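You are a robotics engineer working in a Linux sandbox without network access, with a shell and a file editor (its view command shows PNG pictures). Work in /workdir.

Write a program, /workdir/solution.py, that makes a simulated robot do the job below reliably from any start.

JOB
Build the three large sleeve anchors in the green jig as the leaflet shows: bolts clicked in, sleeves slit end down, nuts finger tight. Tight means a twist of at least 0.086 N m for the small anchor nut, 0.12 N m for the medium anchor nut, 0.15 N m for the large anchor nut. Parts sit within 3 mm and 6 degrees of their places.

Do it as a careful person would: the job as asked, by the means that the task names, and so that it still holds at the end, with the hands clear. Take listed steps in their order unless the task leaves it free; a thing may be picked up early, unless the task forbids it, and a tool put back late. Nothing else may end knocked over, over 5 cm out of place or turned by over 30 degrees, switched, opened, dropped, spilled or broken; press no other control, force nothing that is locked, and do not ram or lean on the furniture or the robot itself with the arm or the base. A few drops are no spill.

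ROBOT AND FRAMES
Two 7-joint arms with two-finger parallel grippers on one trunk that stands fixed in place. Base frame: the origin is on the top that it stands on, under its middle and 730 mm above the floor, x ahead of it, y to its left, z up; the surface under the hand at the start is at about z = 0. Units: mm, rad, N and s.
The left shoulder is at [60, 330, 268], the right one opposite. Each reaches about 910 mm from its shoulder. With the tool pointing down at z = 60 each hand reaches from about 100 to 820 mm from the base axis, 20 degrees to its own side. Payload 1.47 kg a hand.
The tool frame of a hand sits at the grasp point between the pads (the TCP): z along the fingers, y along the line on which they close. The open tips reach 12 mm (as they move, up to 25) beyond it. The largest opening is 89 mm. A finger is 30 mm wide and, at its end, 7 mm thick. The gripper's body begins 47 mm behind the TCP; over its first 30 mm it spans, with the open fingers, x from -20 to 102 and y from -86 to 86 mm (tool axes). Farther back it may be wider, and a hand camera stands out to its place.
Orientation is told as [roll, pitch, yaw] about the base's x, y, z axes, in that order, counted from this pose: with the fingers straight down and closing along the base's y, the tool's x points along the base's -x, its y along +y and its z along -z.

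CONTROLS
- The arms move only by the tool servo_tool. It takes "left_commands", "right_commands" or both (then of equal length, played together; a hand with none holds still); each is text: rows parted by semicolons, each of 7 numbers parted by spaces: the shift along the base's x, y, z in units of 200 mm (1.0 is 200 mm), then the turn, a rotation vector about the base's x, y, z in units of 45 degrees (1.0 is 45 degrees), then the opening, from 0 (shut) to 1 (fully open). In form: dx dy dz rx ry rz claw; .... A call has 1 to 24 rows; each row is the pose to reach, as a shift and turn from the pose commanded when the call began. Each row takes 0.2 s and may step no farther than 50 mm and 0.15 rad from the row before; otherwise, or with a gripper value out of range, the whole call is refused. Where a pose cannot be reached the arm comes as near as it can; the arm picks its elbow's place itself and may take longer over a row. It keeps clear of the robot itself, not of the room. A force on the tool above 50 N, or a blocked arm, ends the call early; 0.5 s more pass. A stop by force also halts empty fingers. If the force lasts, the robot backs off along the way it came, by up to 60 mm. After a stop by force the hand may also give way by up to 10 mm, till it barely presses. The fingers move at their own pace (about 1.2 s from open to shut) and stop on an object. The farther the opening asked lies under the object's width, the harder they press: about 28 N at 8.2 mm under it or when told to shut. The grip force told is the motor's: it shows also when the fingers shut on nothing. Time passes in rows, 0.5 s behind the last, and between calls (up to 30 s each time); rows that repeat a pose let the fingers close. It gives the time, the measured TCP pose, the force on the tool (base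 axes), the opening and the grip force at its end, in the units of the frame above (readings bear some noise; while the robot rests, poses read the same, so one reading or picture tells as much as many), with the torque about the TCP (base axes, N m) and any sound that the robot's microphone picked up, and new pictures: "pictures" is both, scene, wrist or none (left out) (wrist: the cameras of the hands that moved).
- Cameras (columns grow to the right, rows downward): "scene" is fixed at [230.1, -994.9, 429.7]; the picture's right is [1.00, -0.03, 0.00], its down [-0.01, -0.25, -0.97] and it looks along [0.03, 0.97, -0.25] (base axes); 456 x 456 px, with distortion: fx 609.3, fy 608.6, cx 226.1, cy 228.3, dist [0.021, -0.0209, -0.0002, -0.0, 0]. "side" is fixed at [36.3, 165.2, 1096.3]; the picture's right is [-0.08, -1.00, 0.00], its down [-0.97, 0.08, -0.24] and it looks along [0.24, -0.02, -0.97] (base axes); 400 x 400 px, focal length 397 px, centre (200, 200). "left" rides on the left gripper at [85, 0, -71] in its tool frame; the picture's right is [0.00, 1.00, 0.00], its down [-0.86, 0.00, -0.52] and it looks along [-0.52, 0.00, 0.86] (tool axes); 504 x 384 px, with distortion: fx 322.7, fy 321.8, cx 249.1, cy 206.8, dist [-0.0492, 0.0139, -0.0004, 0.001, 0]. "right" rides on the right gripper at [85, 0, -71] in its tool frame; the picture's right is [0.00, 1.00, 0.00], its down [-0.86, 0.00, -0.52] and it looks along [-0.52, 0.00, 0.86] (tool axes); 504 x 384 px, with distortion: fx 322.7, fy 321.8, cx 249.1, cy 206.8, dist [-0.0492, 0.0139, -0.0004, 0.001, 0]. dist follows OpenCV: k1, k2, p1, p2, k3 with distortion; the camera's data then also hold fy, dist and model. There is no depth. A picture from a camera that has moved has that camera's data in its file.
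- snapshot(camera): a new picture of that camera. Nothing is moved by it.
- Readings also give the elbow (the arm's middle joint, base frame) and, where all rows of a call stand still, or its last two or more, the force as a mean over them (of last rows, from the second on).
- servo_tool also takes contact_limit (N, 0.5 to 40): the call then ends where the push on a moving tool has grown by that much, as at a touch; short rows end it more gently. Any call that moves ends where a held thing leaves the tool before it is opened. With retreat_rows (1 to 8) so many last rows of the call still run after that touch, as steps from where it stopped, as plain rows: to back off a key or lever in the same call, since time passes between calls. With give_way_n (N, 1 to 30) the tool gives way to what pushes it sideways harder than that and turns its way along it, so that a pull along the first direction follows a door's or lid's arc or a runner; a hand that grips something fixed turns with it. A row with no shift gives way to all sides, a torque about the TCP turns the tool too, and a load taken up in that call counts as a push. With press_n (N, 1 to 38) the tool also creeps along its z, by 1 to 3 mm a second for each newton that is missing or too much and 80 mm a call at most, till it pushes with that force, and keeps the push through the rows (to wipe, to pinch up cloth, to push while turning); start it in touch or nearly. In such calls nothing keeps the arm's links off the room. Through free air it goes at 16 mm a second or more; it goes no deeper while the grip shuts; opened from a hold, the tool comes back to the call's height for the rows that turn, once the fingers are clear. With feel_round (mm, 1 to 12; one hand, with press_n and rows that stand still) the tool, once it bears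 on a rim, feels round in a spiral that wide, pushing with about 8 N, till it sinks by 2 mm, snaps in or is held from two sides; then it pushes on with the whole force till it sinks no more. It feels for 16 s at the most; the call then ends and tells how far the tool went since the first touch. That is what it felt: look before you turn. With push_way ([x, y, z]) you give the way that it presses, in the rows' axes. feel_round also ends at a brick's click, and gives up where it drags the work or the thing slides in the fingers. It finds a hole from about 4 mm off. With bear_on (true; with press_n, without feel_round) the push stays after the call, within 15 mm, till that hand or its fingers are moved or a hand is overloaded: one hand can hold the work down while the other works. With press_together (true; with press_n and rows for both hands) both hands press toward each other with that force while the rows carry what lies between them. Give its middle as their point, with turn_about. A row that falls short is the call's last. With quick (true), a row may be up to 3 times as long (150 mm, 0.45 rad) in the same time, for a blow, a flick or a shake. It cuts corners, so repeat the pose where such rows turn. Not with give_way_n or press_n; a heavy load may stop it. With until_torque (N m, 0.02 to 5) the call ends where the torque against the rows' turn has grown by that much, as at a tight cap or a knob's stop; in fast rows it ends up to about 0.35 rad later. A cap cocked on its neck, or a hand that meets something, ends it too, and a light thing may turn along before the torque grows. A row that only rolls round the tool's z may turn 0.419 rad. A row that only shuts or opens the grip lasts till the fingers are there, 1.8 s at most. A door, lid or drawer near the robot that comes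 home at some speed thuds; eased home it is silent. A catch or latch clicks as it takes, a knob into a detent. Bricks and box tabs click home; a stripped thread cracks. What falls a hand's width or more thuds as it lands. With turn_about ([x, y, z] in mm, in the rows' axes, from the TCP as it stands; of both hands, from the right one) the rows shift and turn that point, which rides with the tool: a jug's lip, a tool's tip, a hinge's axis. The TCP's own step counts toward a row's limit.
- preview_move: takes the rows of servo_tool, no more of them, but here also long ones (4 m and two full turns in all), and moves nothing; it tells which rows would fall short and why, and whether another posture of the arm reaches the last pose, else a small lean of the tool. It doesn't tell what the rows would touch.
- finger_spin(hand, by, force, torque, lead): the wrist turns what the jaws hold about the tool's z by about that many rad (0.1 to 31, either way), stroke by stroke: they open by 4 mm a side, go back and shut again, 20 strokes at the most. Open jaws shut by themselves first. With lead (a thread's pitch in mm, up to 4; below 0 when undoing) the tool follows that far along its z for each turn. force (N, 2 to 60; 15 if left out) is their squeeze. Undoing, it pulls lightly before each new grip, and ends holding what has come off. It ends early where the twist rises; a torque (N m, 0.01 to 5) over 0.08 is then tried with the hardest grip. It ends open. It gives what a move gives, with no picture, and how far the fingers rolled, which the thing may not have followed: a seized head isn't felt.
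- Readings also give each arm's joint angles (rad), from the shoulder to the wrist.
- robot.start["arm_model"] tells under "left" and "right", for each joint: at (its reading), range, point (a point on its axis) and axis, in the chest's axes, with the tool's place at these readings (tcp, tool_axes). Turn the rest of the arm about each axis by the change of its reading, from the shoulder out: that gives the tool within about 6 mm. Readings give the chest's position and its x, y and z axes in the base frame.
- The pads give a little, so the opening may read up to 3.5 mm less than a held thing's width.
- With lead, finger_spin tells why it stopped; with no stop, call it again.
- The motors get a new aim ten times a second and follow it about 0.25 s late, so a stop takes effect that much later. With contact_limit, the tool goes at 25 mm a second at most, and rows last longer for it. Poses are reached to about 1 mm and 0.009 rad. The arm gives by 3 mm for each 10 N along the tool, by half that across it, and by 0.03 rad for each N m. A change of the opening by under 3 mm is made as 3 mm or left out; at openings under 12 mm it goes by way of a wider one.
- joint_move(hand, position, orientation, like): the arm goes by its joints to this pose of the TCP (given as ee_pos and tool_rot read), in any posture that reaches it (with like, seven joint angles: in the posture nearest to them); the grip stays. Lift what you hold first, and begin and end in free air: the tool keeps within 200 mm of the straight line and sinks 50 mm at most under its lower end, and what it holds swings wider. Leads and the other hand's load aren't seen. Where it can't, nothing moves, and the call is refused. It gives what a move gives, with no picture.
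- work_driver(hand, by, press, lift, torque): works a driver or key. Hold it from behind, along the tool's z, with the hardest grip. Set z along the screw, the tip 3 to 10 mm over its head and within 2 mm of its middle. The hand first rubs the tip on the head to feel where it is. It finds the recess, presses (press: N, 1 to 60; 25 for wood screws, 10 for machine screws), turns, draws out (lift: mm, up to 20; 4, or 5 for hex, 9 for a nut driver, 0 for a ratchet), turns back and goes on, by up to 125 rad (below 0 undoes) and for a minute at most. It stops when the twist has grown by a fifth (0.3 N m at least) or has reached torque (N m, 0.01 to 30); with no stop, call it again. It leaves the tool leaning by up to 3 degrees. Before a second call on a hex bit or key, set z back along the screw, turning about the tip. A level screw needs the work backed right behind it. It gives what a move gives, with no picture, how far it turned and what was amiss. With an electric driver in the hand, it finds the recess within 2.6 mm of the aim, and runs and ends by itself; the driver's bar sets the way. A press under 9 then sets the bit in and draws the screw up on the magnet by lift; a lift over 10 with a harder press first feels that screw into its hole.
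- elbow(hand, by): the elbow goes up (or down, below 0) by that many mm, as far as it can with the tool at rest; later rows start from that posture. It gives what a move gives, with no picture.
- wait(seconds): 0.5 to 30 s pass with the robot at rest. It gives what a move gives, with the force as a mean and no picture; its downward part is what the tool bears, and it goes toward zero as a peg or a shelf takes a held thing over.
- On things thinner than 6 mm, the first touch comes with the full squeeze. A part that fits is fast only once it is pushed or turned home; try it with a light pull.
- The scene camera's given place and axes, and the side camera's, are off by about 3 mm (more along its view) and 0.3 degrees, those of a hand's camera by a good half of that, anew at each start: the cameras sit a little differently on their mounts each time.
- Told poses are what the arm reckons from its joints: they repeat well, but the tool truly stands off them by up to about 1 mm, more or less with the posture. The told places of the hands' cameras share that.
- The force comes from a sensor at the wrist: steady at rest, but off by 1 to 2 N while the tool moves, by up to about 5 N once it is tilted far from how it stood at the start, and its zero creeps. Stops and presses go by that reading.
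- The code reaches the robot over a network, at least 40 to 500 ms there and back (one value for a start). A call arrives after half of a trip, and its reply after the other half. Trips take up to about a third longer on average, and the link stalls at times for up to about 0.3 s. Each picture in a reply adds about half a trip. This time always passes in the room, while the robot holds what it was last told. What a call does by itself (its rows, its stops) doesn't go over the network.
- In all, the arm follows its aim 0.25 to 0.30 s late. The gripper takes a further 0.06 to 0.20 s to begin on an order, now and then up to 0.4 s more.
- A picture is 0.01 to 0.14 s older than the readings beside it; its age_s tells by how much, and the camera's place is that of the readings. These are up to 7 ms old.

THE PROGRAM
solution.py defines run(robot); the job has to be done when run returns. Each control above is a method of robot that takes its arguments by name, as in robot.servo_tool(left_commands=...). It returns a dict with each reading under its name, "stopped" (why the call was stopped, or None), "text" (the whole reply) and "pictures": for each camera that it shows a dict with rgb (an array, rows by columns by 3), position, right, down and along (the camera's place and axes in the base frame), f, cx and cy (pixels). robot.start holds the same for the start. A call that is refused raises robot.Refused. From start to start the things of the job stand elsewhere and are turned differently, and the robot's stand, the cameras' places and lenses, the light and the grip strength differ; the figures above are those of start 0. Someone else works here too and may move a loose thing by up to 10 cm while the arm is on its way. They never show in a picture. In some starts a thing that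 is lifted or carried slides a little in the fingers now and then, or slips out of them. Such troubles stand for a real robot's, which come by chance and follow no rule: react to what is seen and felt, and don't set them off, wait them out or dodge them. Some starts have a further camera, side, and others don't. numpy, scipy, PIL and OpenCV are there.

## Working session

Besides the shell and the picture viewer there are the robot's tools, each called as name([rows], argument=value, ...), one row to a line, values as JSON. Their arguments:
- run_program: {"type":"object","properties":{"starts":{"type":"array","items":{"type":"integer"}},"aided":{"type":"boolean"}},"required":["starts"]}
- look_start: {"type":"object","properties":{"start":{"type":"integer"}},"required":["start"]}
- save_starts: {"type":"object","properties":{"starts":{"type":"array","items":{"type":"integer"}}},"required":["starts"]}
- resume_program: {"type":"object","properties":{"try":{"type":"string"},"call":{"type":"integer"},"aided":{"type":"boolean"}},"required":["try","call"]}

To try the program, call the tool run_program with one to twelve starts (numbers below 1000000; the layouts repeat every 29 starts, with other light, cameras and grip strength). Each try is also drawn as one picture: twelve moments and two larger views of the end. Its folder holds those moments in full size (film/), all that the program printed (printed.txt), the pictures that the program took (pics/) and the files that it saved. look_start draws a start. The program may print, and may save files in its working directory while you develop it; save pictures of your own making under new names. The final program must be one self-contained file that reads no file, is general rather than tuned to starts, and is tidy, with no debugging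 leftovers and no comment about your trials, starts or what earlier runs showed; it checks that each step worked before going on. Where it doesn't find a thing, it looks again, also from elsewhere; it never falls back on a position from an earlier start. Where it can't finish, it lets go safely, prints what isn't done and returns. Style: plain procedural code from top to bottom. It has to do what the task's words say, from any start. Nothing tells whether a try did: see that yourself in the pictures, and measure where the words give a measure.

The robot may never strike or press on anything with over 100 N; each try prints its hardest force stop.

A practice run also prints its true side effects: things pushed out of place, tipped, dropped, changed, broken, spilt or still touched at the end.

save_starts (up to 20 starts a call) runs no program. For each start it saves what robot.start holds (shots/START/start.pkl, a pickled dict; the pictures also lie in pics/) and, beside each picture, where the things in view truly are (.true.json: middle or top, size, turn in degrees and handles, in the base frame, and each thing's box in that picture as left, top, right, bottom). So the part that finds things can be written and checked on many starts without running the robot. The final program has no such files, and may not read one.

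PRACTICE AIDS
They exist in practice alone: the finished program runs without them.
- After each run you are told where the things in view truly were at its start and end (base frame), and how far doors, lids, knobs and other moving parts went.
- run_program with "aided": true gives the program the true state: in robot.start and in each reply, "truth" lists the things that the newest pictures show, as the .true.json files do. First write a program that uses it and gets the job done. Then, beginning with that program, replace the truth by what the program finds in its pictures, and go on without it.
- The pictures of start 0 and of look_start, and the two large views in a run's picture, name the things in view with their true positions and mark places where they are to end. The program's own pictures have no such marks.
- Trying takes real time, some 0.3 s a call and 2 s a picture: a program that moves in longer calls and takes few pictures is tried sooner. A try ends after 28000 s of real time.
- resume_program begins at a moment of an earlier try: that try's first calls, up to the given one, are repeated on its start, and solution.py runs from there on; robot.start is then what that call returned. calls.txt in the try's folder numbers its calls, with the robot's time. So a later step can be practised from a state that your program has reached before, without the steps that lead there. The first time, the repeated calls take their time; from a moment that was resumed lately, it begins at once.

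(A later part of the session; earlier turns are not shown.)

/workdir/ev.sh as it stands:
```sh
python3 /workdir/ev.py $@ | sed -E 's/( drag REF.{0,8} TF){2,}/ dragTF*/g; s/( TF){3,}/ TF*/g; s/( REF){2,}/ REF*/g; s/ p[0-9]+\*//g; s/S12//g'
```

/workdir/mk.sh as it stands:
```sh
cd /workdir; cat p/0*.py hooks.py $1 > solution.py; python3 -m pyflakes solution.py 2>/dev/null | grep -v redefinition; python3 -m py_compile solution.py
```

View /workdir/v/m139.png

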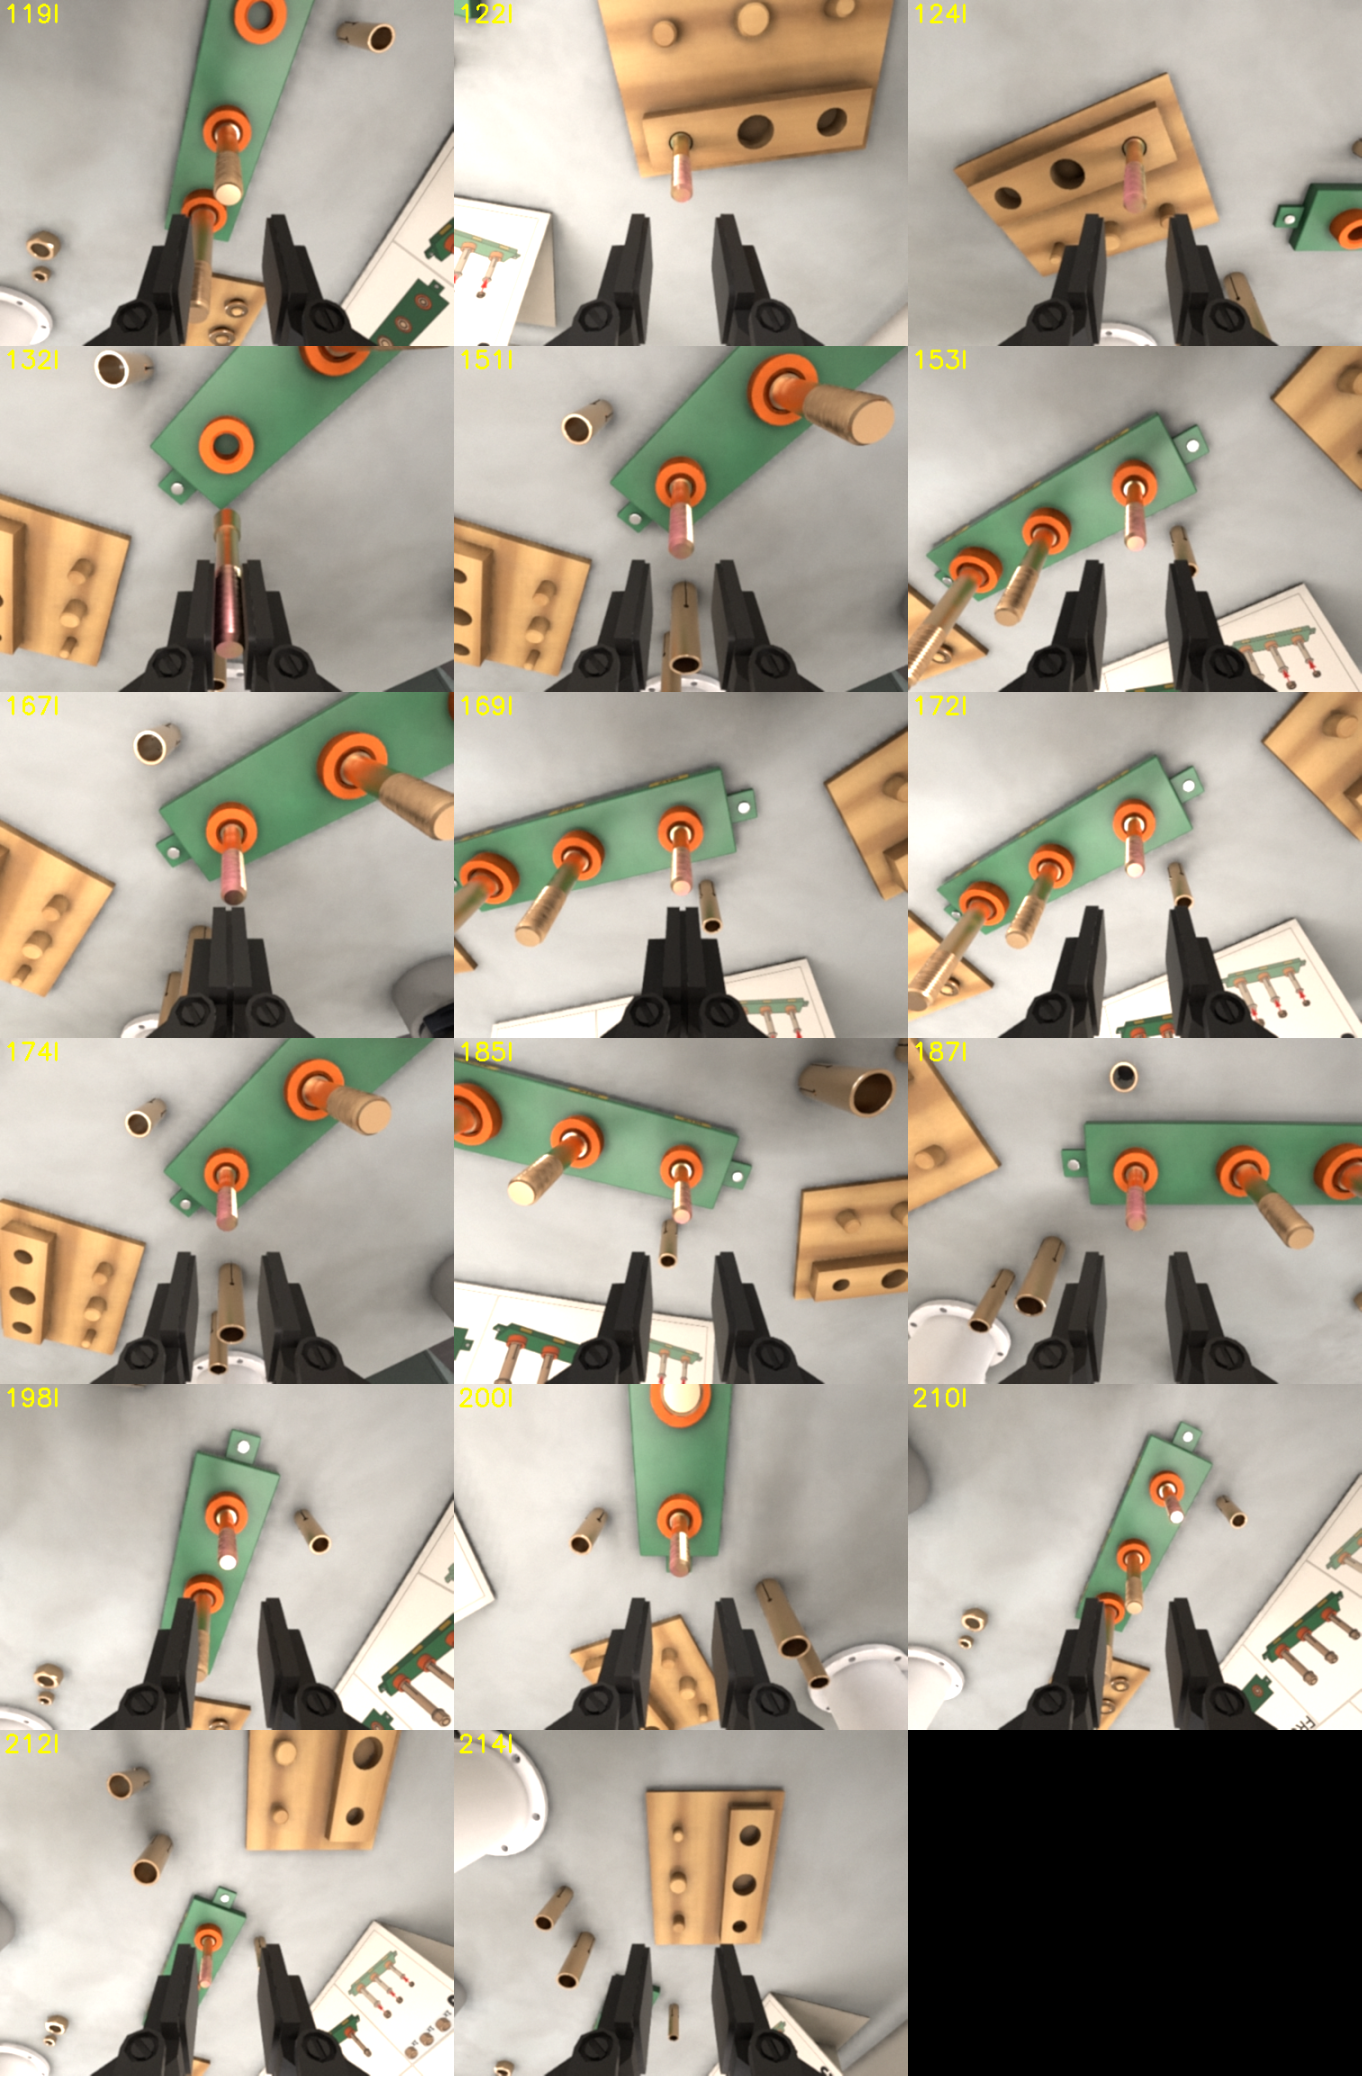

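View /workdir/v/m137.png

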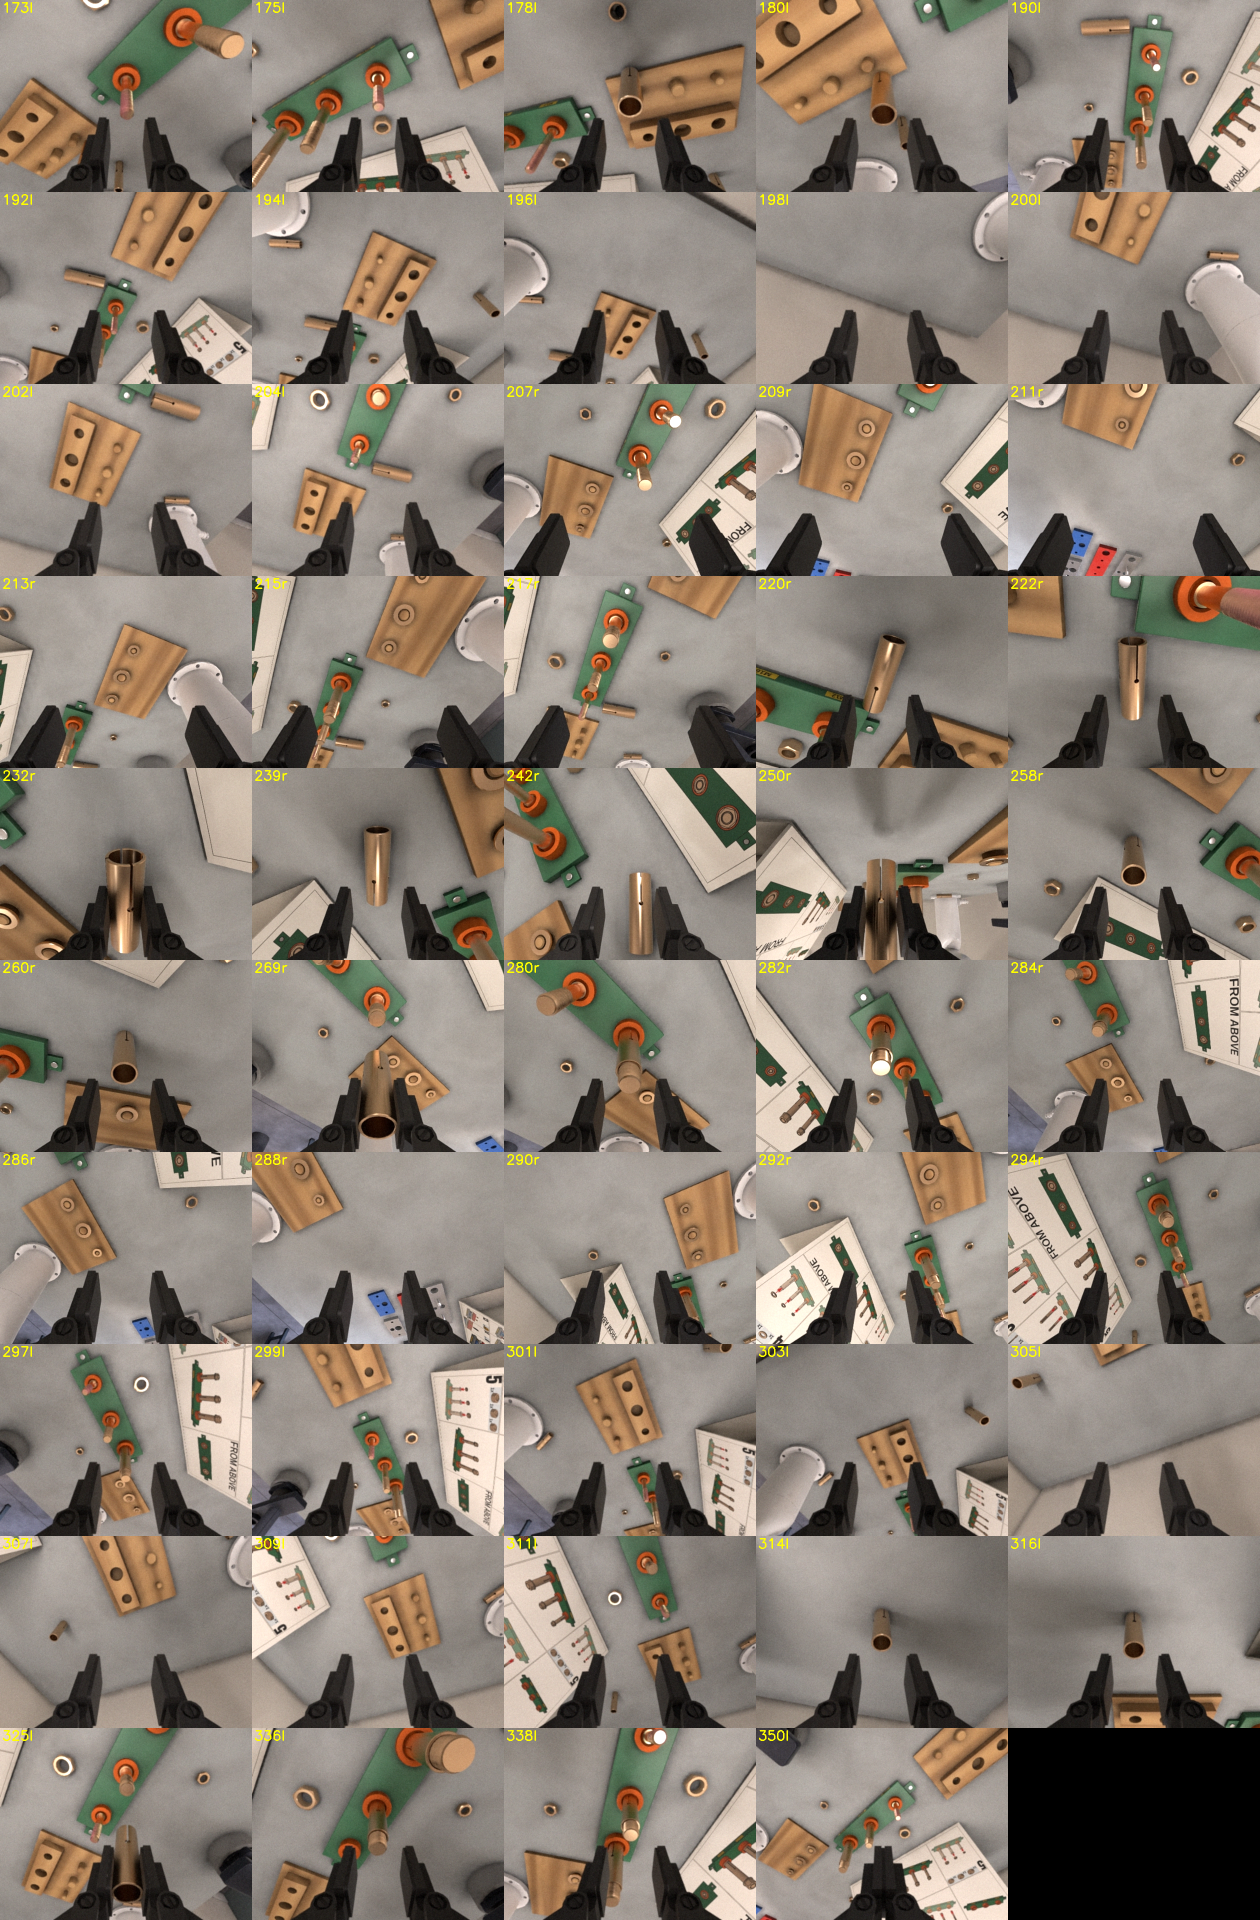

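View /workdir/v/m144.png

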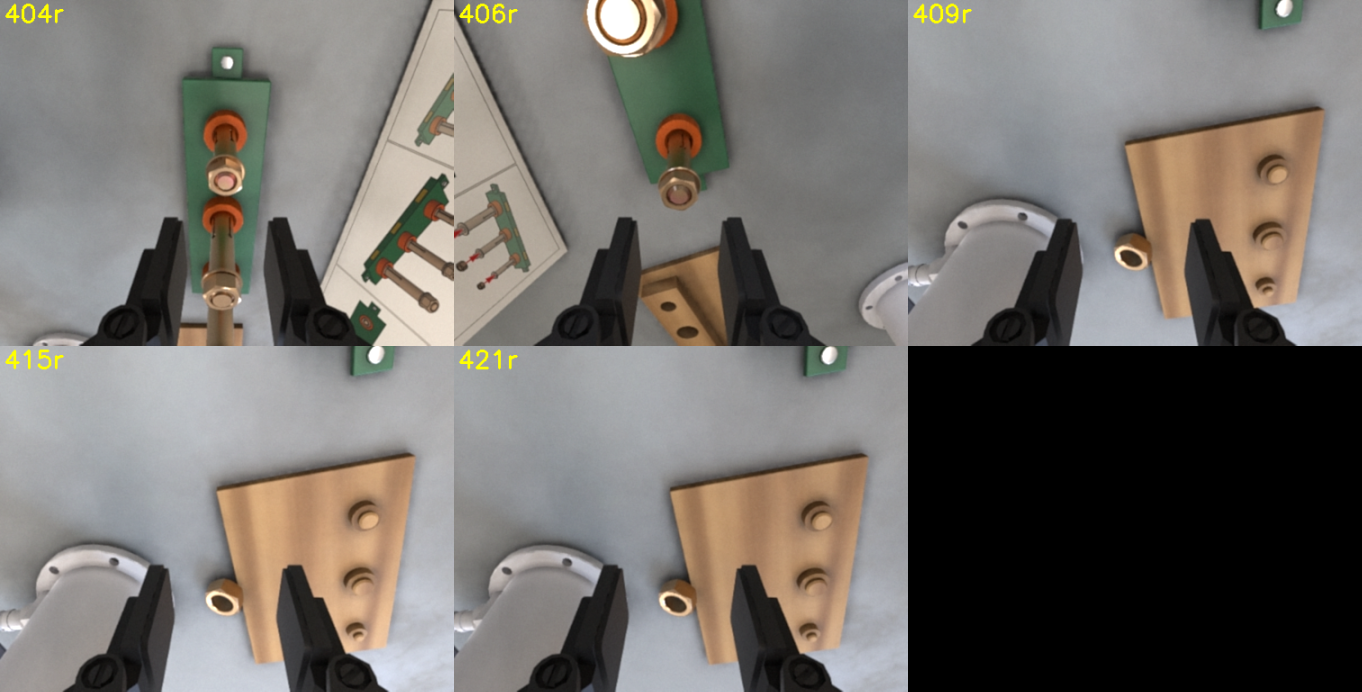

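```bash
cd /workdir && cat dev.py; echo ------; cat tools.py; echo ------; cat t10.py; echo -----; cat t19.py; echo -----; cat lg.sh cl.sh; sh mk.sh; grep -l "28_\|start28\|start57\|start86" -r --include=calls.txt runs | head; ls -d runs/*start28 runs/*start57 runs/*start86 2>/dev/null
```

```text
import glob,sys,os,pickle,time
from tools import *
for f in sorted(glob.glob('/workdir/p/0*.py')): exec(compile(open(f).read(),f,'exec'))
state['mount']={h:np.zeros(6) for h in HANDS}
def views_of(run,tag=None):
    out=[]
    for c in pics(run):
        if c['hand'] in HANDS and (tag is None or c['tag']==tag):
            v=make_view(c,c['hand'],c['pose'],c['width']); v['tag']=c['tag']; v['truth']=c.get('truth'); out.append(v)
    return out
NAMES={'bolt':'cone bolt','sleeve':'slit sleeve','washer':'anchor washer','nut':'anchor nut'}
def true_part(T,kind,size):
    t=T[f'{size} {NAMES[kind]}']; p=make_part(kind,size,[*t['centre'][:2],t['foot_top_z'][0]],np.radians(t['yaw'])); p['tilt']=t['tilt']; p['c']=np.array(t['centre']); return p
def draw(v,things,at=None,half=40,sc=5,col=(0,255,255)):
    im=v['rgb']; o=np.zeros(2)
    if at is not None:
        o=np.round(project(v,np.array(at,float)))-half
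        im=cv2.warpAffine(im,np.array([[1,0,-o[0]],[0,1,-o[1]]]),(2*half,2*half))
    im=cv2.resize(im,None,fx=sc,fy=sc,interpolation=cv2.INTER_CUBIC)
    for t in things:
        for q in (project(v,outline(t,v['eye'])[0])-o+0.5)*sc-0.5:
            if abs(q).max()<1e4: cv2.circle(im,(int(round(q[0])),int(round(q[1]))),1,col,-1)
    return im[::-1,::-1].copy()
------
import json,glob,pickle,numpy as np,cv2
def truth(s):
    T={}
    for f in glob.glob(f'/workdir/shots/{s}/pics/*.true.json'):
        for t in json.load(open(f))['things']:
            T[t['name']]=t
    return T
def start(s):
    return pickle.load(open(f'/workdir/shots/{s}/start.pkl','rb'))
def proj(c,P):
    P=np.asarray(P,float)-c['position']
    x=P@c['right'];y=P@c['down'];z=P@c['along']
    x=x/z;y=y/z
    if 'dist' in c:
        k1,k2,p1,p2,k3=c['dist']; r2=x*x+y*y; k=1+r2*(k1+r2*(k2+r2*k3))
        x,y=x*k+2*p1*x*y+p2*(r2+2*x*x),y*k+p1*(r2+2*y*y)+2*p2*x*y
    return np.stack([c['cx']+c['f']*x,c['cy']+c.get('fy',c['f'])*y],-1)
def ray(c,uv):
    uv=np.asarray(uv,float)
    K=np.array([[c['f'],0,c['cx']],[0,c.get('fy',c['f']),c['cy']],[0,0,1]])
    n=cv2.undistortPoints(uv.reshape(-1,1,2),K,np.array(c.get('dist',np.zeros(5)),float)).reshape(uv.shape)
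    return n[...,:1]*c['right']+n[...,1:]*c['down']+c['along']
def onz(c,uv,z):
    d=ray(c,uv); return c['position']+d*((z-c['position'][2])/d[...,2:])
def ortho(c,x0,x1,y0,y1,z,res):
    X,Y=np.meshgrid(np.arange(x1,x0,-res),np.arange(y1,y0,-res),indexing='ij')
    uv=proj(c,np.stack([X,Y,np.full_like(X,z,dtype=float)],-1)).astype(np.float32)
    return cv2.remap(c['rgb'],uv[...,0],uv[...,1],cv2.INTER_CUBIC)
def ld(f): return pickle.load(open(f,'rb'))
def pics(d):
    out=[]
    with open(d+'/pics.pkl','rb') as f:
        while True:
            try: c=pickle.load(f)
            except EOFError: break
            c['rgb']=cv2.imdecode(c['rgb'],1); out.append(c)
    return out
def sheet(ims,cols,out='a',sc=1):
    ims=[cv2.resize(i,None,fx=sc,fy=sc,interpolation=cv2.INTER_CUBIC if sc>1 else cv2.INTER_AREA) if sc!=1 else i for i in ims]
    H=max(i.shape[0] for i in ims);W=max(i.shape[1] for i in ims)
    ims=[cv2.copyMakeBorder(i,0,H-i.shape[0],0,W-i.shape[1],0) for i in ims]
    while len(ims)%cols: ims.append(np.zeros_like(ims[0]))
    cv2.imwrite('/workdir/v/'+out+'.png',np.vstack([np.hstack(ims[i:i+cols]) for i in range(0,len(ims),cols)])[...,::-1])
------
from t6 import *
def note(*a): print(*a)
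JY={0:220,1:320,2:-80,3:-30,4:320,5:220,6:220,7:120,8:220,9:-80,10:20,11:20,12:20,13:-80,14:-80,15:320,16:320,17:220,18:20,19:20,20:20,21:-30,22:170,23:20,24:-80,25:70,26:-80,27:320,28:-30}
def world(s):
    T=truth(s); st=start(s)
    state.update(arms=st['arm_model'],chest=np.array(st['chest position']),room=room_round(JY[s]),active=None,failed=[],tried=[],held=None,built=set())
    th={'jig':make_thing('jig',jig_shape(),(240 if s in(22,25) else 290,JY[s],0))}
    L=T['sleeve anchor leaflet']; y=np.radians(L['yaw']); th['leaflet']=leaflet_at(np.array([*L['centre'][:2],0])+turn(y*UP)@[0,-76,0],y)
    for k,n in (('bolt','bolt and sleeve board'),('washer','nut and washer board')):
        th[k+' board']=make_thing(k+' board',board_shape(k),[*T[n]['centre'][:2],0],np.radians(T[n]['yaw']))
    for k in KINDS:
        for z in SIZES:
            p=true_part(T,k,z); t=T[f'{z} {NAMES[k]}']
            if p['tilt']>60: p=with_axis(p,level(np.radians(t['yaw'])),p['c'])
            elif p['tilt']: p=with_axis(p,turn(level(1.0)*np.radians(p['tilt']))@UP,p['c'])
            th[p['name']]=p
    state['things']=th; state['jig']={h:th['jig'] for h in HANDS}
    return th

if __name__=='__main__':
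  for s in map(int,sys.argv[1:]):
    th=world(s); txt=str(s); t0=time.time()
    for k in KINDS:
        for z in SIZES:
            p=th[f'{z} {k}']; g=choose_grip(p,HANDS)
            if g is None: txt+=f' {z[0]}{k[0]}:NONE'
            else:
                h,P,R=g; state['active']=h; held=squared_up(in_frame(p,P,R),p['width']); pitch=pitch_of(held)
                del th[p['name']]
                pose=fitting_pose(h,held)
                txt+=' '+h[0].upper()+(f'[{z[0]}{k[0]} p{pitch:.2f}]' if pitch>0.01 else '')+('' if pose else '!')
                if not pose:
                    state['held']=held; t1=time.time(); q=next(parking_poses(h),None); txt+='NOPARK' if q is None else '(%.0fs)'%(time.time()-t1) if time.time()-t1>3 else ''
            th[p['name']]=final_place(k,z,'left'); state['built'].add(p['name'])
    print(txt,'%.0fs'%(time.time()-t0),flush=True)
-----
from t10 import *
def place(th,names):
    for n in names:
        z,k=n.split(); th[n]=final_place(k,z,'left'); state['built'].add(n)
B=[f'{z} bolt' for z in SIZES]; S=[f'{z} sleeve' for z in SIZES]
def tang(size,c):
    c=np.array([*c,WIDTH['sleeve'][size]/2]); o=min([np.zeros(3),np.array([60,330,0.]),np.array([60,-330,0.])],key=lambda o:np.linalg.norm(o-c))
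    return with_axis(make_part('sleeve',size),level(heading(c-o)+np.pi/2),c)
cases=[(26,B,tang('large',(85,-34))),(1,B,tang('medium',(134,320))),(1,B,tang('small',(110,275))),(26,B,tang('large',(100,-265))),(26,B,tang('small',(62,5))),
 (4,B+S[:2],with_axis(make_part('sleeve','small'),np.array([-0.22,0.975,0]),(134,324,8))),
 (1,B+S,make_part('washer','small',(207,402,0))),
 (8,B[:1],with_axis(make_part('bolt','medium'),np.array([-0.83,-0.555,-0.04]),(179,383,9))),
 (10,B+S+['large washer'],make_part('washer','medium',(276,-10,14))),
 (3,B+S+['large washer','medium washer','small washer','large nut','medium nut'],make_part('nut','small',(272,24,13)))]
for s,built,p in cases:
    th=world(s); place(th,built); th[p['name']]=p
    t=time.time(); g=choose_grip(p,HANDS); del th[p['name']]
    d=next(drag_strokes(p),None)
    print(s,p['name'],middle(p).round(),'grip',g and (g[0],g[1].round()),'drag',d and (d[0],d[1].round(),np.round(yaw_and_lean(d[2])[0],1),yaw_and_lean(d[2])[1].round(2),d[3].round(), 'low',(d[1]+hand_points(0)@d[2].T)[:,2].min().round(1)),round(time.time()-t))
# travel from behind the mast
th=world(26); place(th,B); del th['large sleeve']
R=attitude(1.77); p=np.array([-49.3,-112.2,87.7]); j=posture('right',p,R)
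state['reply']={'right_ee_pos':p,'right_tool_rot':[0,0,1.77],'right_grip_width':24.7,'right_joint angles':j}
state['held']=in_frame(with_axis(make_part('sleeve','large'),level(1.77),(-49,-112,72.5)),p,R)
travel.__globals__['go_by_joints']=lambda h,p,R,j:print('  go',p.round(),round(yaw_and_lean(R)[0],1),j.round(1)) or True
for q,y in (([170.0,-98.84,57.21],-1.57),([432.96,-219.63,57.21],-2.09)):
    t=time.time(); print(travel('right',np.array(q),attitude(y)),round(time.time()-t))
-----
# summary of a run's log
grep -E "^(drag|grip|DROP|hold|SLIP|undone|slit|refit|sits|==|nut|spun|caught|felt|binds|push|top|NO|MISS|set down|END|Trace|  TRAVEL|  REFUSED|stock)|limit at|left the tool|heard" $1/log.txt | sed -E 's/np.float64|array//g; s/^stock.*/stock/; s/  +/ /g; s/ \(the readings are from after the stop\)//; s/stopped in row [0-9]+ \((left|right) hand\)//' | cut -c1-${2:-170}
sed -E "s/servo_ (.) \{'contact_limit': ([0-9.]+)\}/s\1 \2/; s/ \(the readings are from after the stop\)//; s/stopped in row [0-9]+ \((left|right) hand\)//; s/ t [0-9.]+ / /; s/ T \[[^]]*\]//; s/np.float..|array//g; s/, /,/g; s/  +/ /g"
runs/013_start28
runs/023_start57
runs/025_start57
```

run_program(starts=[137,139,144])

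```text
start 137: the program ran to its end; ended at 1263 s after 471 calls; force stops 0; side effects: none; picture: runs/033_start137/film.png
truly, at the start (base frame, mm): small slit sleeve middle [162.0, 200.0, 29.0], turned -100.0 degrees; small anchor washer middle [231.0, -358.0, 19.0], turned -89.0 degrees; medium slit sleeve middle [519.0, 310.0, 35.0], turned 176.0 degrees; medium anchor washer middle [227.0, -226.0, 19.0], turned -89.0 degrees; large slit sleeve middle [242.0, 191.0, 50.0], turned 167.0 degrees; large anchor washer middle [229.0, -292.0, 19.0], turned -89.0 degrees; small cone bolt middle [345.0, 195.0, 54.0], turned -90.0 degrees; small anchor nut middle [170.0, -85.0, 5.0], turned 137.0 degrees; medium cone bolt middle [345.0, 305.0, 62.0], turned -90.0 degrees; medium anchor nut middle [478.0, -329.0, 6.0], turned 163.0 degrees; large cone bolt middle [345.0, 250.0, 69.0], turned -90.0 degrees; large anchor nut middle [380.0, 14.0, 8.0], turned -141.0 degrees; sleeve anchor leaflet middle [537.0, -74.0, 133.0], turned -95.0 degrees; bolt and sleeve board middle [310.0, 250.0, 15.0], turned -90.0 degrees; nut and washer board middle [194.0, -292.0, 11.0], turned -89.0 degrees
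truly, at the end (base frame, mm): small slit sleeve middle [290.0, 55.0, 61.0], turned -98.0 degrees; small anchor washer middle [290.0, 55.0, 92.0], turned -74.0 degrees; medium slit sleeve middle [290.0, -30.0, 67.0], turned 116.0 degrees; medium anchor washer middle [290.0, -30.0, 104.0], turned -148.0 degrees; large slit sleeve middle [290.0, -115.0, 73.0], turned 137.0 degrees; large anchor washer middle [290.0, -115.0, 116.0], turned -58.0 degrees; small cone bolt middle [290.0, 55.0, 59.0], turned -105.0 degrees; small anchor nut middle [290.0, 55.0, 98.0], turned 165.0 degrees; medium cone bolt middle [290.0, -30.0, 67.0], turned -150.0 degrees; medium anchor nut middle [290.0, -30.0, 111.0], turned 169.0 degrees; large cone bolt middle [290.0, -115.0, 74.0], turned -139.0 degrees; large anchor nut middle [290.0, -115.0, 125.0], turned -72.0 degrees

start 139: the program ran to its end; ended at 1376 s after 469 calls; force stops 0; side effects: none; picture: runs/033_start139/film.png
truly, at the start (base frame, mm): small slit sleeve middle [360.0, 112.0, 29.0], turned 42.0 degrees; small anchor washer middle [360.0, -340.0, 19.0], turned -92.0 degrees; medium slit sleeve middle [160.0, 247.0, 35.0], turned -84.0 degrees; medium anchor washer middle [364.0, -208.0, 19.0], turned -92.0 degrees; large slit sleeve middle [200.0, 189.0, 41.0], turned -141.0 degrees; large anchor washer middle [362.0, -274.0, 19.0], turned -92.0 degrees; small cone bolt middle [369.0, 300.0, 54.0], turned -67.0 degrees; small anchor nut middle [117.0, -224.0, 5.0], turned -3.0 degrees; medium cone bolt middle [325.0, 401.0, 62.0], turned -67.0 degrees; medium anchor nut middle [258.0, -344.0, 15.0], turned 141.0 degrees; large cone bolt middle [347.0, 350.0, 69.0], turned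 -67.0 degrees; large anchor nut middle [126.0, -169.0, 8.0], turned 8.0 degrees; sleeve anchor leaflet middle [589.0, -3.0, 133.0], turned -87.0 degrees; bolt and sleeve board middle [315.0, 337.0, 15.0], turned -67.0 degrees; nut and washer board middle [327.0, -273.0, 11.0], turned -92.0 degrees
truly, at the end (base frame, mm): small slit sleeve middle [290.0, 105.0, 61.0], turned 27.0 degrees; small anchor washer middle [290.0, 106.0, 92.0], turned -40.0 degrees; medium slit sleeve middle [290.0, 20.0, 67.0], turned -84.0 degrees; medium anchor washer middle [290.0, 20.0, 104.0], turned -47.0 degrees; large slit sleeve middle [290.0, -65.0, 73.0], turned -127.0 degrees; large anchor washer middle [290.0, -65.0, 116.0], turned -61.0 degrees; small cone bolt middle [290.0, 105.0, 59.0], turned -109.0 degrees; small anchor nut middle [290.0, 105.0, 98.0], turned -101.0 degrees; medium cone bolt middle [290.0, 20.0, 67.0], turned -142.0 degrees; medium anchor nut middle [290.0, 20.0, 111.0], turned 134.0 degrees; large cone bolt middle [290.0, -65.0, 74.0], turned -126.0 degrees; large anchor nut middle [290.0, -65.0, 125.0], turned 170.0 degrees

start 144: the program ran to its end; ended at 1712 s after 699 calls; force stops 0; side effects: none; picture: runs/033_start144/film.png
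truly, at the start (base frame, mm): small slit sleeve middle [243.0, 99.0, 29.0], turned 59.0 degrees; small anchor washer middle [291.0, -405.0, 19.0], turned -89.0 degrees; medium slit sleeve middle [197.0, -15.0, 35.0], turned -54.0 degrees; medium anchor washer middle [289.0, -273.0, 19.0], turned -89.0 degrees; large slit sleeve middle [61.0, 168.0, 41.0], turned 112.0 degrees; large anchor washer middle [290.0, -339.0, 19.0], turned -89.0 degrees; small cone bolt middle [348.0, 245.0, 54.0], turned -80.0 degrees; small anchor nut middle [367.0, 27.0, 5.0], turned 121.0 degrees; medium cone bolt middle [328.0, 353.0, 62.0], turned -80.0 degrees; medium anchor nut middle [442.0, -351.0, 6.0], turned -17.0 degrees; large cone bolt middle [338.0, 299.0, 69.0], turned -80.0 degrees; large anchor nut middle [172.0, -336.0, 13.0], turned -66.0 degrees; sleeve anchor leaflet middle [517.0, -59.0, 133.0], turned -94.0 degrees; nut and washer board middle [255.0, -339.0, 11.0], turned -89.0 degrees; bolt and sleeve board middle [304.0, 293.0, 15.0], turned -80.0 degrees
truly, at the end (base frame, mm): small slit sleeve middle [290.0, 56.0, 61.0], turned 60.0 degrees; small anchor washer middle [290.0, 56.0, 92.0], turned -15.0 degrees; medium slit sleeve middle [290.0, -30.0, 67.0], turned -39.0 degrees; medium anchor washer middle [290.0, -30.0, 104.0], turned -45.0 degrees; large slit sleeve middle [290.0, -115.0, 73.0], turned -158.0 degrees; large anchor washer middle [290.0, -114.0, 116.0], turned -34.0 degrees; small cone bolt middle [290.0, 55.0, 59.0], turned -109.0 degrees; small anchor nut middle [290.0, 55.0, 98.0], turned -59.0 degrees; medium cone bolt middle [290.0, -30.0, 67.0], turned -140.0 degrees; medium anchor nut middle [290.0, -30.0, 111.0], turned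 6.0 degrees; large cone bolt middle [290.0, -115.0, 74.0], turned -139.0 degrees; large anchor nut middle [290.0, -115.0, 125.0], turned 41.0 degrees
```

```bash
cd /workdir && sh ev.sh 033; sh lg.sh runs/033_start139 | grep -A12 "== small bolt" | head -30; echo; awk '/== large nut/{f=1} f' runs/033_start144/log.txt | grep -v "^  #\|pic" | cut -c1-420 | head -70
```

```text
033_start137  |lb p25 |mb |sb |ls |ms |ss caught |lw |mw caught |sw |ln |mn LOST++ |sn END11
033_start139  |lb |mb |sb p19 |ls |ms |ss |lw slid(-2.0,-0.3) caught |mw |sw |ln down+ |mn |sn down+ END11
033_start144  |lb p22 |mb |sb |ls |ms |ss caught |lw |mw slid(-2.0,-8.0) slid(-2.0,5.5) caught |sw |mn LOST++ SLIP TF down SLIPPED++ |sn |ln REF* TF+ REF* TF+ REF* TF+ REF* TF+ REF* TF+ REF* TF+ REF* TF+ REF* TF+ down+ SLIP TF SLIPPED++ NO++ END11
== small bolt
refit small bolt [368.26, 300.15, 8.74] [367.35, 300.05, 8.6] 1.0 0.71
grip left [367.35, 300.05, 91.85] 3.14 [0.0, -0.0, 0.0]
hold small bolt [0.0, 1.0] 0.77 0.77
push False 19.4 -7.0
sits small bolt [0.02, -0.34, -0.32] 0.67
top [-0.21, 0.13, 0.77]
 #164 servo_ l {'contact_limit': 30.0} t 335.4 [289.8, 105.5, 128.1] [-0.002, 0.004, 2.618] F [-1.1, 1.3, 27.2] T [-0.01, 0.01, -0.02] w 0.0 21.9 heard: snap
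push True 26.8 -1.2
sits small bolt [-0.59, 0.16, -0.15] 0.62
== large sleeve
slit large sleeve 1.0 0.27000001072883606
refit large sleeve [200.19, 188.82, 0.02] [200.18, 188.83, 0.01] 1.0 1.06

== large nut
refit large nut [174.32, -335.99, 4.93] [174.02, -336.21, 5.09] 0.94 1.08
grip right [174.8, -330.44, 36.67] -2.74 [-0.33, 0.37, 0.0]
  REFUSED joint_move [174.80293085711247, -330.4398976890735, 82.25995903192222] it found no way there; nothing moved
  REFUSED joint_move [174.80293085711247, -330.4398976890735, 82.25995903192222] it found no way there; nothing moved
  REFUSED joint_move [168.2722747591045, -334.10719423942174, 80.28867522284764] it found no way there; nothing moved
  REFUSED joint_move [166.91438958487947, -335.08945879886136, 79.84494122455126] it found no way there; nothing moved
  TRAVEL FAILED right [174.8, -330.44, 82.26] -2.74 [-0.33, 0.37, 0.0]
== large nut
  REFUSED joint_move [174.04005331721442, -343.1988964250291, 83.10446687372703] it found no way there; nothing moved
  REFUSED joint_move [174.04005331721442, -343.1988964250291, 83.10446687372703] it found no way there; nothing moved
  REFUSED joint_move [174.04005331721442, -343.1988964250291, 83.10446687372703] it found no way there; nothing moved
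  REFUSED joint_move [174.04005331721442, -343.1988964250291, 83.10446687372703] it found no way there; nothing moved
  TRAVEL FAILED right [174.04, -343.2, 83.1] 2.63 [0.41, 0.32, -0.0]
== large nut
  REFUSED joint_move [174.80293085711247, -330.4398976890735, 82.25995903192222] it found no way there; nothing moved
  REFUSED joint_move [174.80293085711247, -330.4398976890735, 82.25995903192222] it found no way there; nothing moved
  REFUSED joint_move [174.80293085711247, -330.4398976890735, 82.25995903192222] it found no way there; nothing moved
  REFUSED joint_move [174.80293085711247, -330.4398976890735, 82.25995903192222] it found no way there; nothing moved
  TRAVEL FAILED right [174.8, -330.44, 82.26] -2.74 [-0.33, 0.37, 0.0]
== large nut
  REFUSED joint_move [174.04005331721442, -343.1988964250291, 83.10446687372703] it found no way there; nothing moved
  REFUSED joint_move [174.04005331721442, -343.1988964250291, 83.10446687372703] it found no way there; nothing moved
  REFUSED joint_move [174.04005331721442, -343.1988964250291, 83.10446687372703] it found no way there; nothing moved
  REFUSED joint_move [174.04005331721442, -343.1988964250291, 83.10446687372703] it found no way there; nothing moved
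  TRAVEL FAILED right [174.04, -343.2, 83.1] 2.63 [0.41, 0.32, -0.0]
== large nut
  REFUSED joint_move [174.80293085711247, -330.4398976890735, 82.25995903192222] it found no way there; nothing moved
  REFUSED joint_move [174.80293085711247, -330.4398976890735, 82.25995903192222] it found no way there; nothing moved
  REFUSED joint_move [174.80293085711247, -330.4398976890735, 82.25995903192222] it found no way there; nothing moved
  REFUSED joint_move [174.80293085711247, -330.4398976890735, 82.25995903192222] it found no way there; nothing moved
  TRAVEL FAILED left [174.8, -330.44, 82.26] -2.74 [-0.33, 0.37, 0.0]
== large nut
  REFUSED joint_move [174.80293085711247, -330.4398976890735, 82.25995903192222] it found no way there; nothing moved
  REFUSED joint_move [174.80293085711247, -330.4398976890735, 82.25995903192222] it found no way there; nothing moved
  REFUSED joint_move [174.80293085711247, -330.4398976890735, 82.25995903192222] it found no way there; nothing moved
  REFUSED joint_move [173.9202926313551, -339.16890932568634, 86.01050944289443] it found no way there; nothing moved
  TRAVEL FAILED left [174.8, -330.44, 82.26] -2.74 [-0.33, 0.37, 0.0]
== large nut
  REFUSED joint_move [174.80293085711247, -330.4398976890735, 82.25995903192222] it found no way there; nothing moved
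  REFUSED joint_move [174.80293085711247, -330.4398976890735, 82.25995903192222] it found no way there; nothing moved
  REFUSED joint_move [174.80293085711247, -330.4398976890735, 82.25995903192222] it found no way there; nothing moved
  REFUSED joint_move [174.80293085711247, -330.4398976890735, 82.25995903192222] it found no way there; nothing moved
  TRAVEL FAILED right [174.8, -330.44, 82.26] -2.74 [-0.33, 0.37, 0.0]
== large nut
  REFUSED joint_move [174.04005331721442, -343.1988964250291, 83.10446687372703] it found no way there; nothing moved
  REFUSED joint_move [174.04005331721442, -343.1988964250291, 83.10446687372703] it found no way there; nothing moved
  REFUSED joint_move [174.04005331721442, -343.1988964250291, 83.10446687372703] it found no way there; nothing moved
  REFUSED joint_move [174.04005331721442, -343.1988964250291, 83.10446687372703] it found no way there; nothing moved
  TRAVEL FAILED right [174.04, -343.2, 83.1] 2.63 [0.41, 0.32, -0.0]
== large nut
refit large nut [174.02, -336.21, 5.09] [173.82, -335.88, 4.93] 0.94 1.14
grip left [184.29, -332.32, 35.05] 0.16 [-0.18, 0.75, 0.0]
set down [163.62, 72.88, 35.24] 0.52 [-0.4, 0.69, 0.0]
hold large nut [-1.0, 2.0] 0.62 0.66
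== large nut
refit large nut [150.42, 64.69, 0.0] [149.75, 63.76, 0.11] 1.0 1.19
grip right [149.75, 63.76, 27.05] -0.45 [0.0, 0.0, -0.0]
  TRAVEL FAILED right [264.86, -138.85, 190.99] -2.36 [-0.0, 0.0, 0.0]
SLIPPED
== large nut
stock jig:0.79 leaflet:1.15 bolt board:0.78 washer board:0.88 large bolt:0.77 medium bolt:0.72 small bolt:0.65 large sleeve:0.67 medium sleeve:0.69 small sleeve:0.63 large washer:0.80 medium washer:0.73 small washer:0.82 medium nut:0.73 small nut:0.63 large nut:0.57
== large nut
NO GRIP [202.44, -404.78, 9.03] [0.99, 0.0, 0.11]
== large nut
stock jig:0.79 leaflet:0.96 bolt board:0.75 washer board:0.88 large bolt:0.77 medium bolt:0.72 small bolt:0.65 large sleeve:0.67 medium sleeve:0.69 small sleeve:0.63 large washer:0.80 medium washer:0.73 small washer:0.82 medium nut:0.73 small nut:0.63 large nut:1.07
== large nut
refit large nut [191.91, 32.47, -0.07] [191.47, 32.46, 0.0] 1.0 1.21
grip right [191.47, 32.46, 26.94] -1.9 [0.0, -0.0, 0.0]
hold large nut [0.0, -1.5] 0.8 0.81
```

```bash
cd /workdir && cat ex.py drop.py | head -90; ls runs | grep -c .; grep -h "^sits" runs/0{19,22,30,33}_*/log.txt | grep bolt | sed -E 's/[][,]//g' | awk '{printf "%s %s %s | ", substr($2,1,1), $6, $7} NR%10==0{print ""}'
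```

```text
CFG={1219.8: (320, 'small washer', ['large bolt', 'large sleeve', 'large washer', 'medium bolt', 'medium sleeve', 'medium washer', 'small bolt', 'small sleeve'], {'left': [0.6354389508742107, 0.20917120378958207, 0.5177296541977146, 0.0006539304312614246, 0.0011398169575009833, 0.006533180635044581], 'right': [2.125509167025439, 1.0077217812685286, 0.16110892515455447, 0.0022068848165220246, -0.0010364307129769447, -2.9773546812179796e-05]}, 'l'), 876.4: (320, 'small sleeve', ['large bolt', 'large sleeve', 'medium bolt', 'medium sleeve', 'small bolt'], {'left': [1.6870025684654164, 2.9714424581162104, 0.07999402283281316, -0.0010086953162801717, -0.0017206212580168894, -0.0018822194594445287], 'right': [1.4408752139677985, 1.253154881622016, 2.8419295649009144, 0.0019024586526035056, -0.00013255078685809823, 0.00029905314628445853]}, 'l'), 257.9: (220, 'medium bolt', ['large bolt'], {'left': [0.40309232092629643, -0.5412259592258524, -2.8459018747148357, 0.0004825507177098951, -0.0014562042729337297, -0.00099180607102088], 'right': [0.2912434262684262, 0.5408436500740815, 0.9035489950662171, -0.0007799126877874533, -0.002817861581495223, 0.0014855068588744]}, 'l'), 1131.9: (20, 'medium washer', ['large bolt', 'large sleeve', 'large washer', 'medium bolt', 'medium sleeve', 'small bolt', 'small sleeve'], {'left': [-0.04865174061772237, 0.8899873224687407, 0.512372327362458, 0.004902192545093858, -0.0006824395438491178, -0.0009968443873268214], 'right': [2.085971207799171, 0.7155294976987551, 0.24071506903653916, 0.001559463698215429, -0.001241689908022024, -0.001089476685523124]}, 'r')}
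def run(robot):
    begin(robot); jy,name,built,mount,h=CFG[min(CFG,key=lambda t:abs(t-robot.start['t']))]
    jig=make_thing('jig',jig_shape(),(290,jy,0)); state['room']=room_round(jy); state['things']['jig']=jig
    state['jig']={k:jig for k in HANDS}; state['mount']={k:np.array(v) for k,v in mount.items()}; state['opening']={k:opening_of(k) for k in HANDS}
    state['active']='left' if h=='l' else 'right'
    for n in built: z,k=n.split(); state['things'][n]=final_place(k,z,'left'); state['built'].add(n)
    state['surveys']=1
    try: build(name)
    except RuntimeError as e: print(e)
    withdraw()
# dev only: let some parts fall on purpose to practise the recovery
_draw_off,_check_hold=draw_off,check_hold
def _plan():
    if 'drops' not in state:
        r=state['rng']=np.random.default_rng(int(abs(state['robot'].start['pictures']['scene']['position'][0])*1000))
        state['drops']={f"{SIZES[r.integers(3)]} {k}":r.integers(2) for k in KINDS}
        log('DROPS',state['drops'])
    return state['drops']
def _drop(hand):
    log('DROP',state['held']['name'],tool_pose(hand)[0]); del state['drops'][state['held']['name']]
    set_opening(hand,opening_of(hand)+8); act('wait',seconds=0.5); set_opening(hand,0)
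def draw_off(hand):
    ok=_draw_off(hand)
    if ok and holds(hand) and _plan().get(state['held']['name'])==0:
        p,R=tool_pose(hand); seat=seat_place(state['jig'][hand],state['held']['size'])
        q=p+state['rng'].uniform(0.2,0.7)*(seat-p)*(1,1,0)+state['rng'].uniform(10,60)*UP
        if travel(hand,q,R): _drop(hand)
    return ok
def check_hold(hand):
    if holds(hand) and _plan().get(state['held']['name'])==1: _drop(hand)
    return _check_hold(hand)
120
l 0.47 0.7 | l 0.02 0.68 | m -0.9 0.71 | s -0.53 0.68 | l 0.15 0.78 | l -0.57 0.74 | m -0.68 0.77 | s -0.8 0.69 | l 0.17 0.8 | l -1.04 0.72 | 
m -0.05 0.77 | s -0.19 0.64 | l -0.13 0.8 | m -0.43 0.81 | s 0.39 0.71 | l -0.59 0.85 | m -0.69 0.79 | s -0.39 0.69 | l -0.44 0.8 | m -0.57 0.76 | 
s -0.43 0.67 | l -1.34 0.8 | m -0.35 0.76 | s -0.42 0.68 | l 0.35 0.8 | l -1.11 0.75 | m -1.11 0.85 | s -0.59 0.69 | l -0.11 0.7 | l 0.11 0.67 | 
m -1.12 0.74 | s -1.14 0.66 | l -0.01 0.79 | m -0.26 0.76 | s -0.58 0.64 | l -1.3 0.79 | m -1.47 0.78 | s -1.19 0.7 | l -1.21 0.78 | m -1.25 0.8 | 
s -1.11 0.68 | l 0.18 0.79 | l 0.18 0.75 | m -1.25 0.76 | s -0.85 0.69 | l -0.89 0.79 | m -0.78 0.76 | s -0.54 0.68 | l 0.47 0.78 | l -0.82 0.76 | 
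m 0.29 0.75 | s -0.31 0.64 | l -0.63 0.77 | m -0.23 0.73 | s -1.19 0.66 | l -1.05 0.79 | m -1.32 0.77 | s -1.19 0.65 | l -1.16 0.81 | m -0.29 0.71 | 
s -0.71 0.68 | l -1.91 0.81 | m -1.67 0.81 | s -1.6 0.69 | l -1.41 0.81 | m -0.84 0.76 | s -1.2 0.69 | l -1.58 0.8 | m -0.74 0.77 | s -1.36 0.68 | 
l -1.25 0.78 | m -0.82 0.76 | s -1.33 0.66 | l -0.62 0.8 | l -0.79 0.75 | m -1.03 0.76 | s -1.08 0.67 | l -1.17 0.79 | m 0.04 0.76 | s -0.76 0.64 | 
l -0.8 0.77 | m -0.85 0.8 | s 0.07 0.74 | l -1.38 0.81 | m -0.22 0.79 | m -0.82 0.74 | s -1.29 0.68 | l -1.04 0.75 | m -0.4 0.68 | s -1.58 0.63 | 
l -0.63 0.74 | l -1.25 0.71 | m -0.72 0.7 | s -1.32 0.62 | l -0.89 0.77 | m 0.21 0.74 | s -0.32 0.67 | s -0.15 0.62 | l -0.09 0.81 | l -0.12 0.77 | 
m -0.15 0.72 | s -0.97 0.65 | 
```

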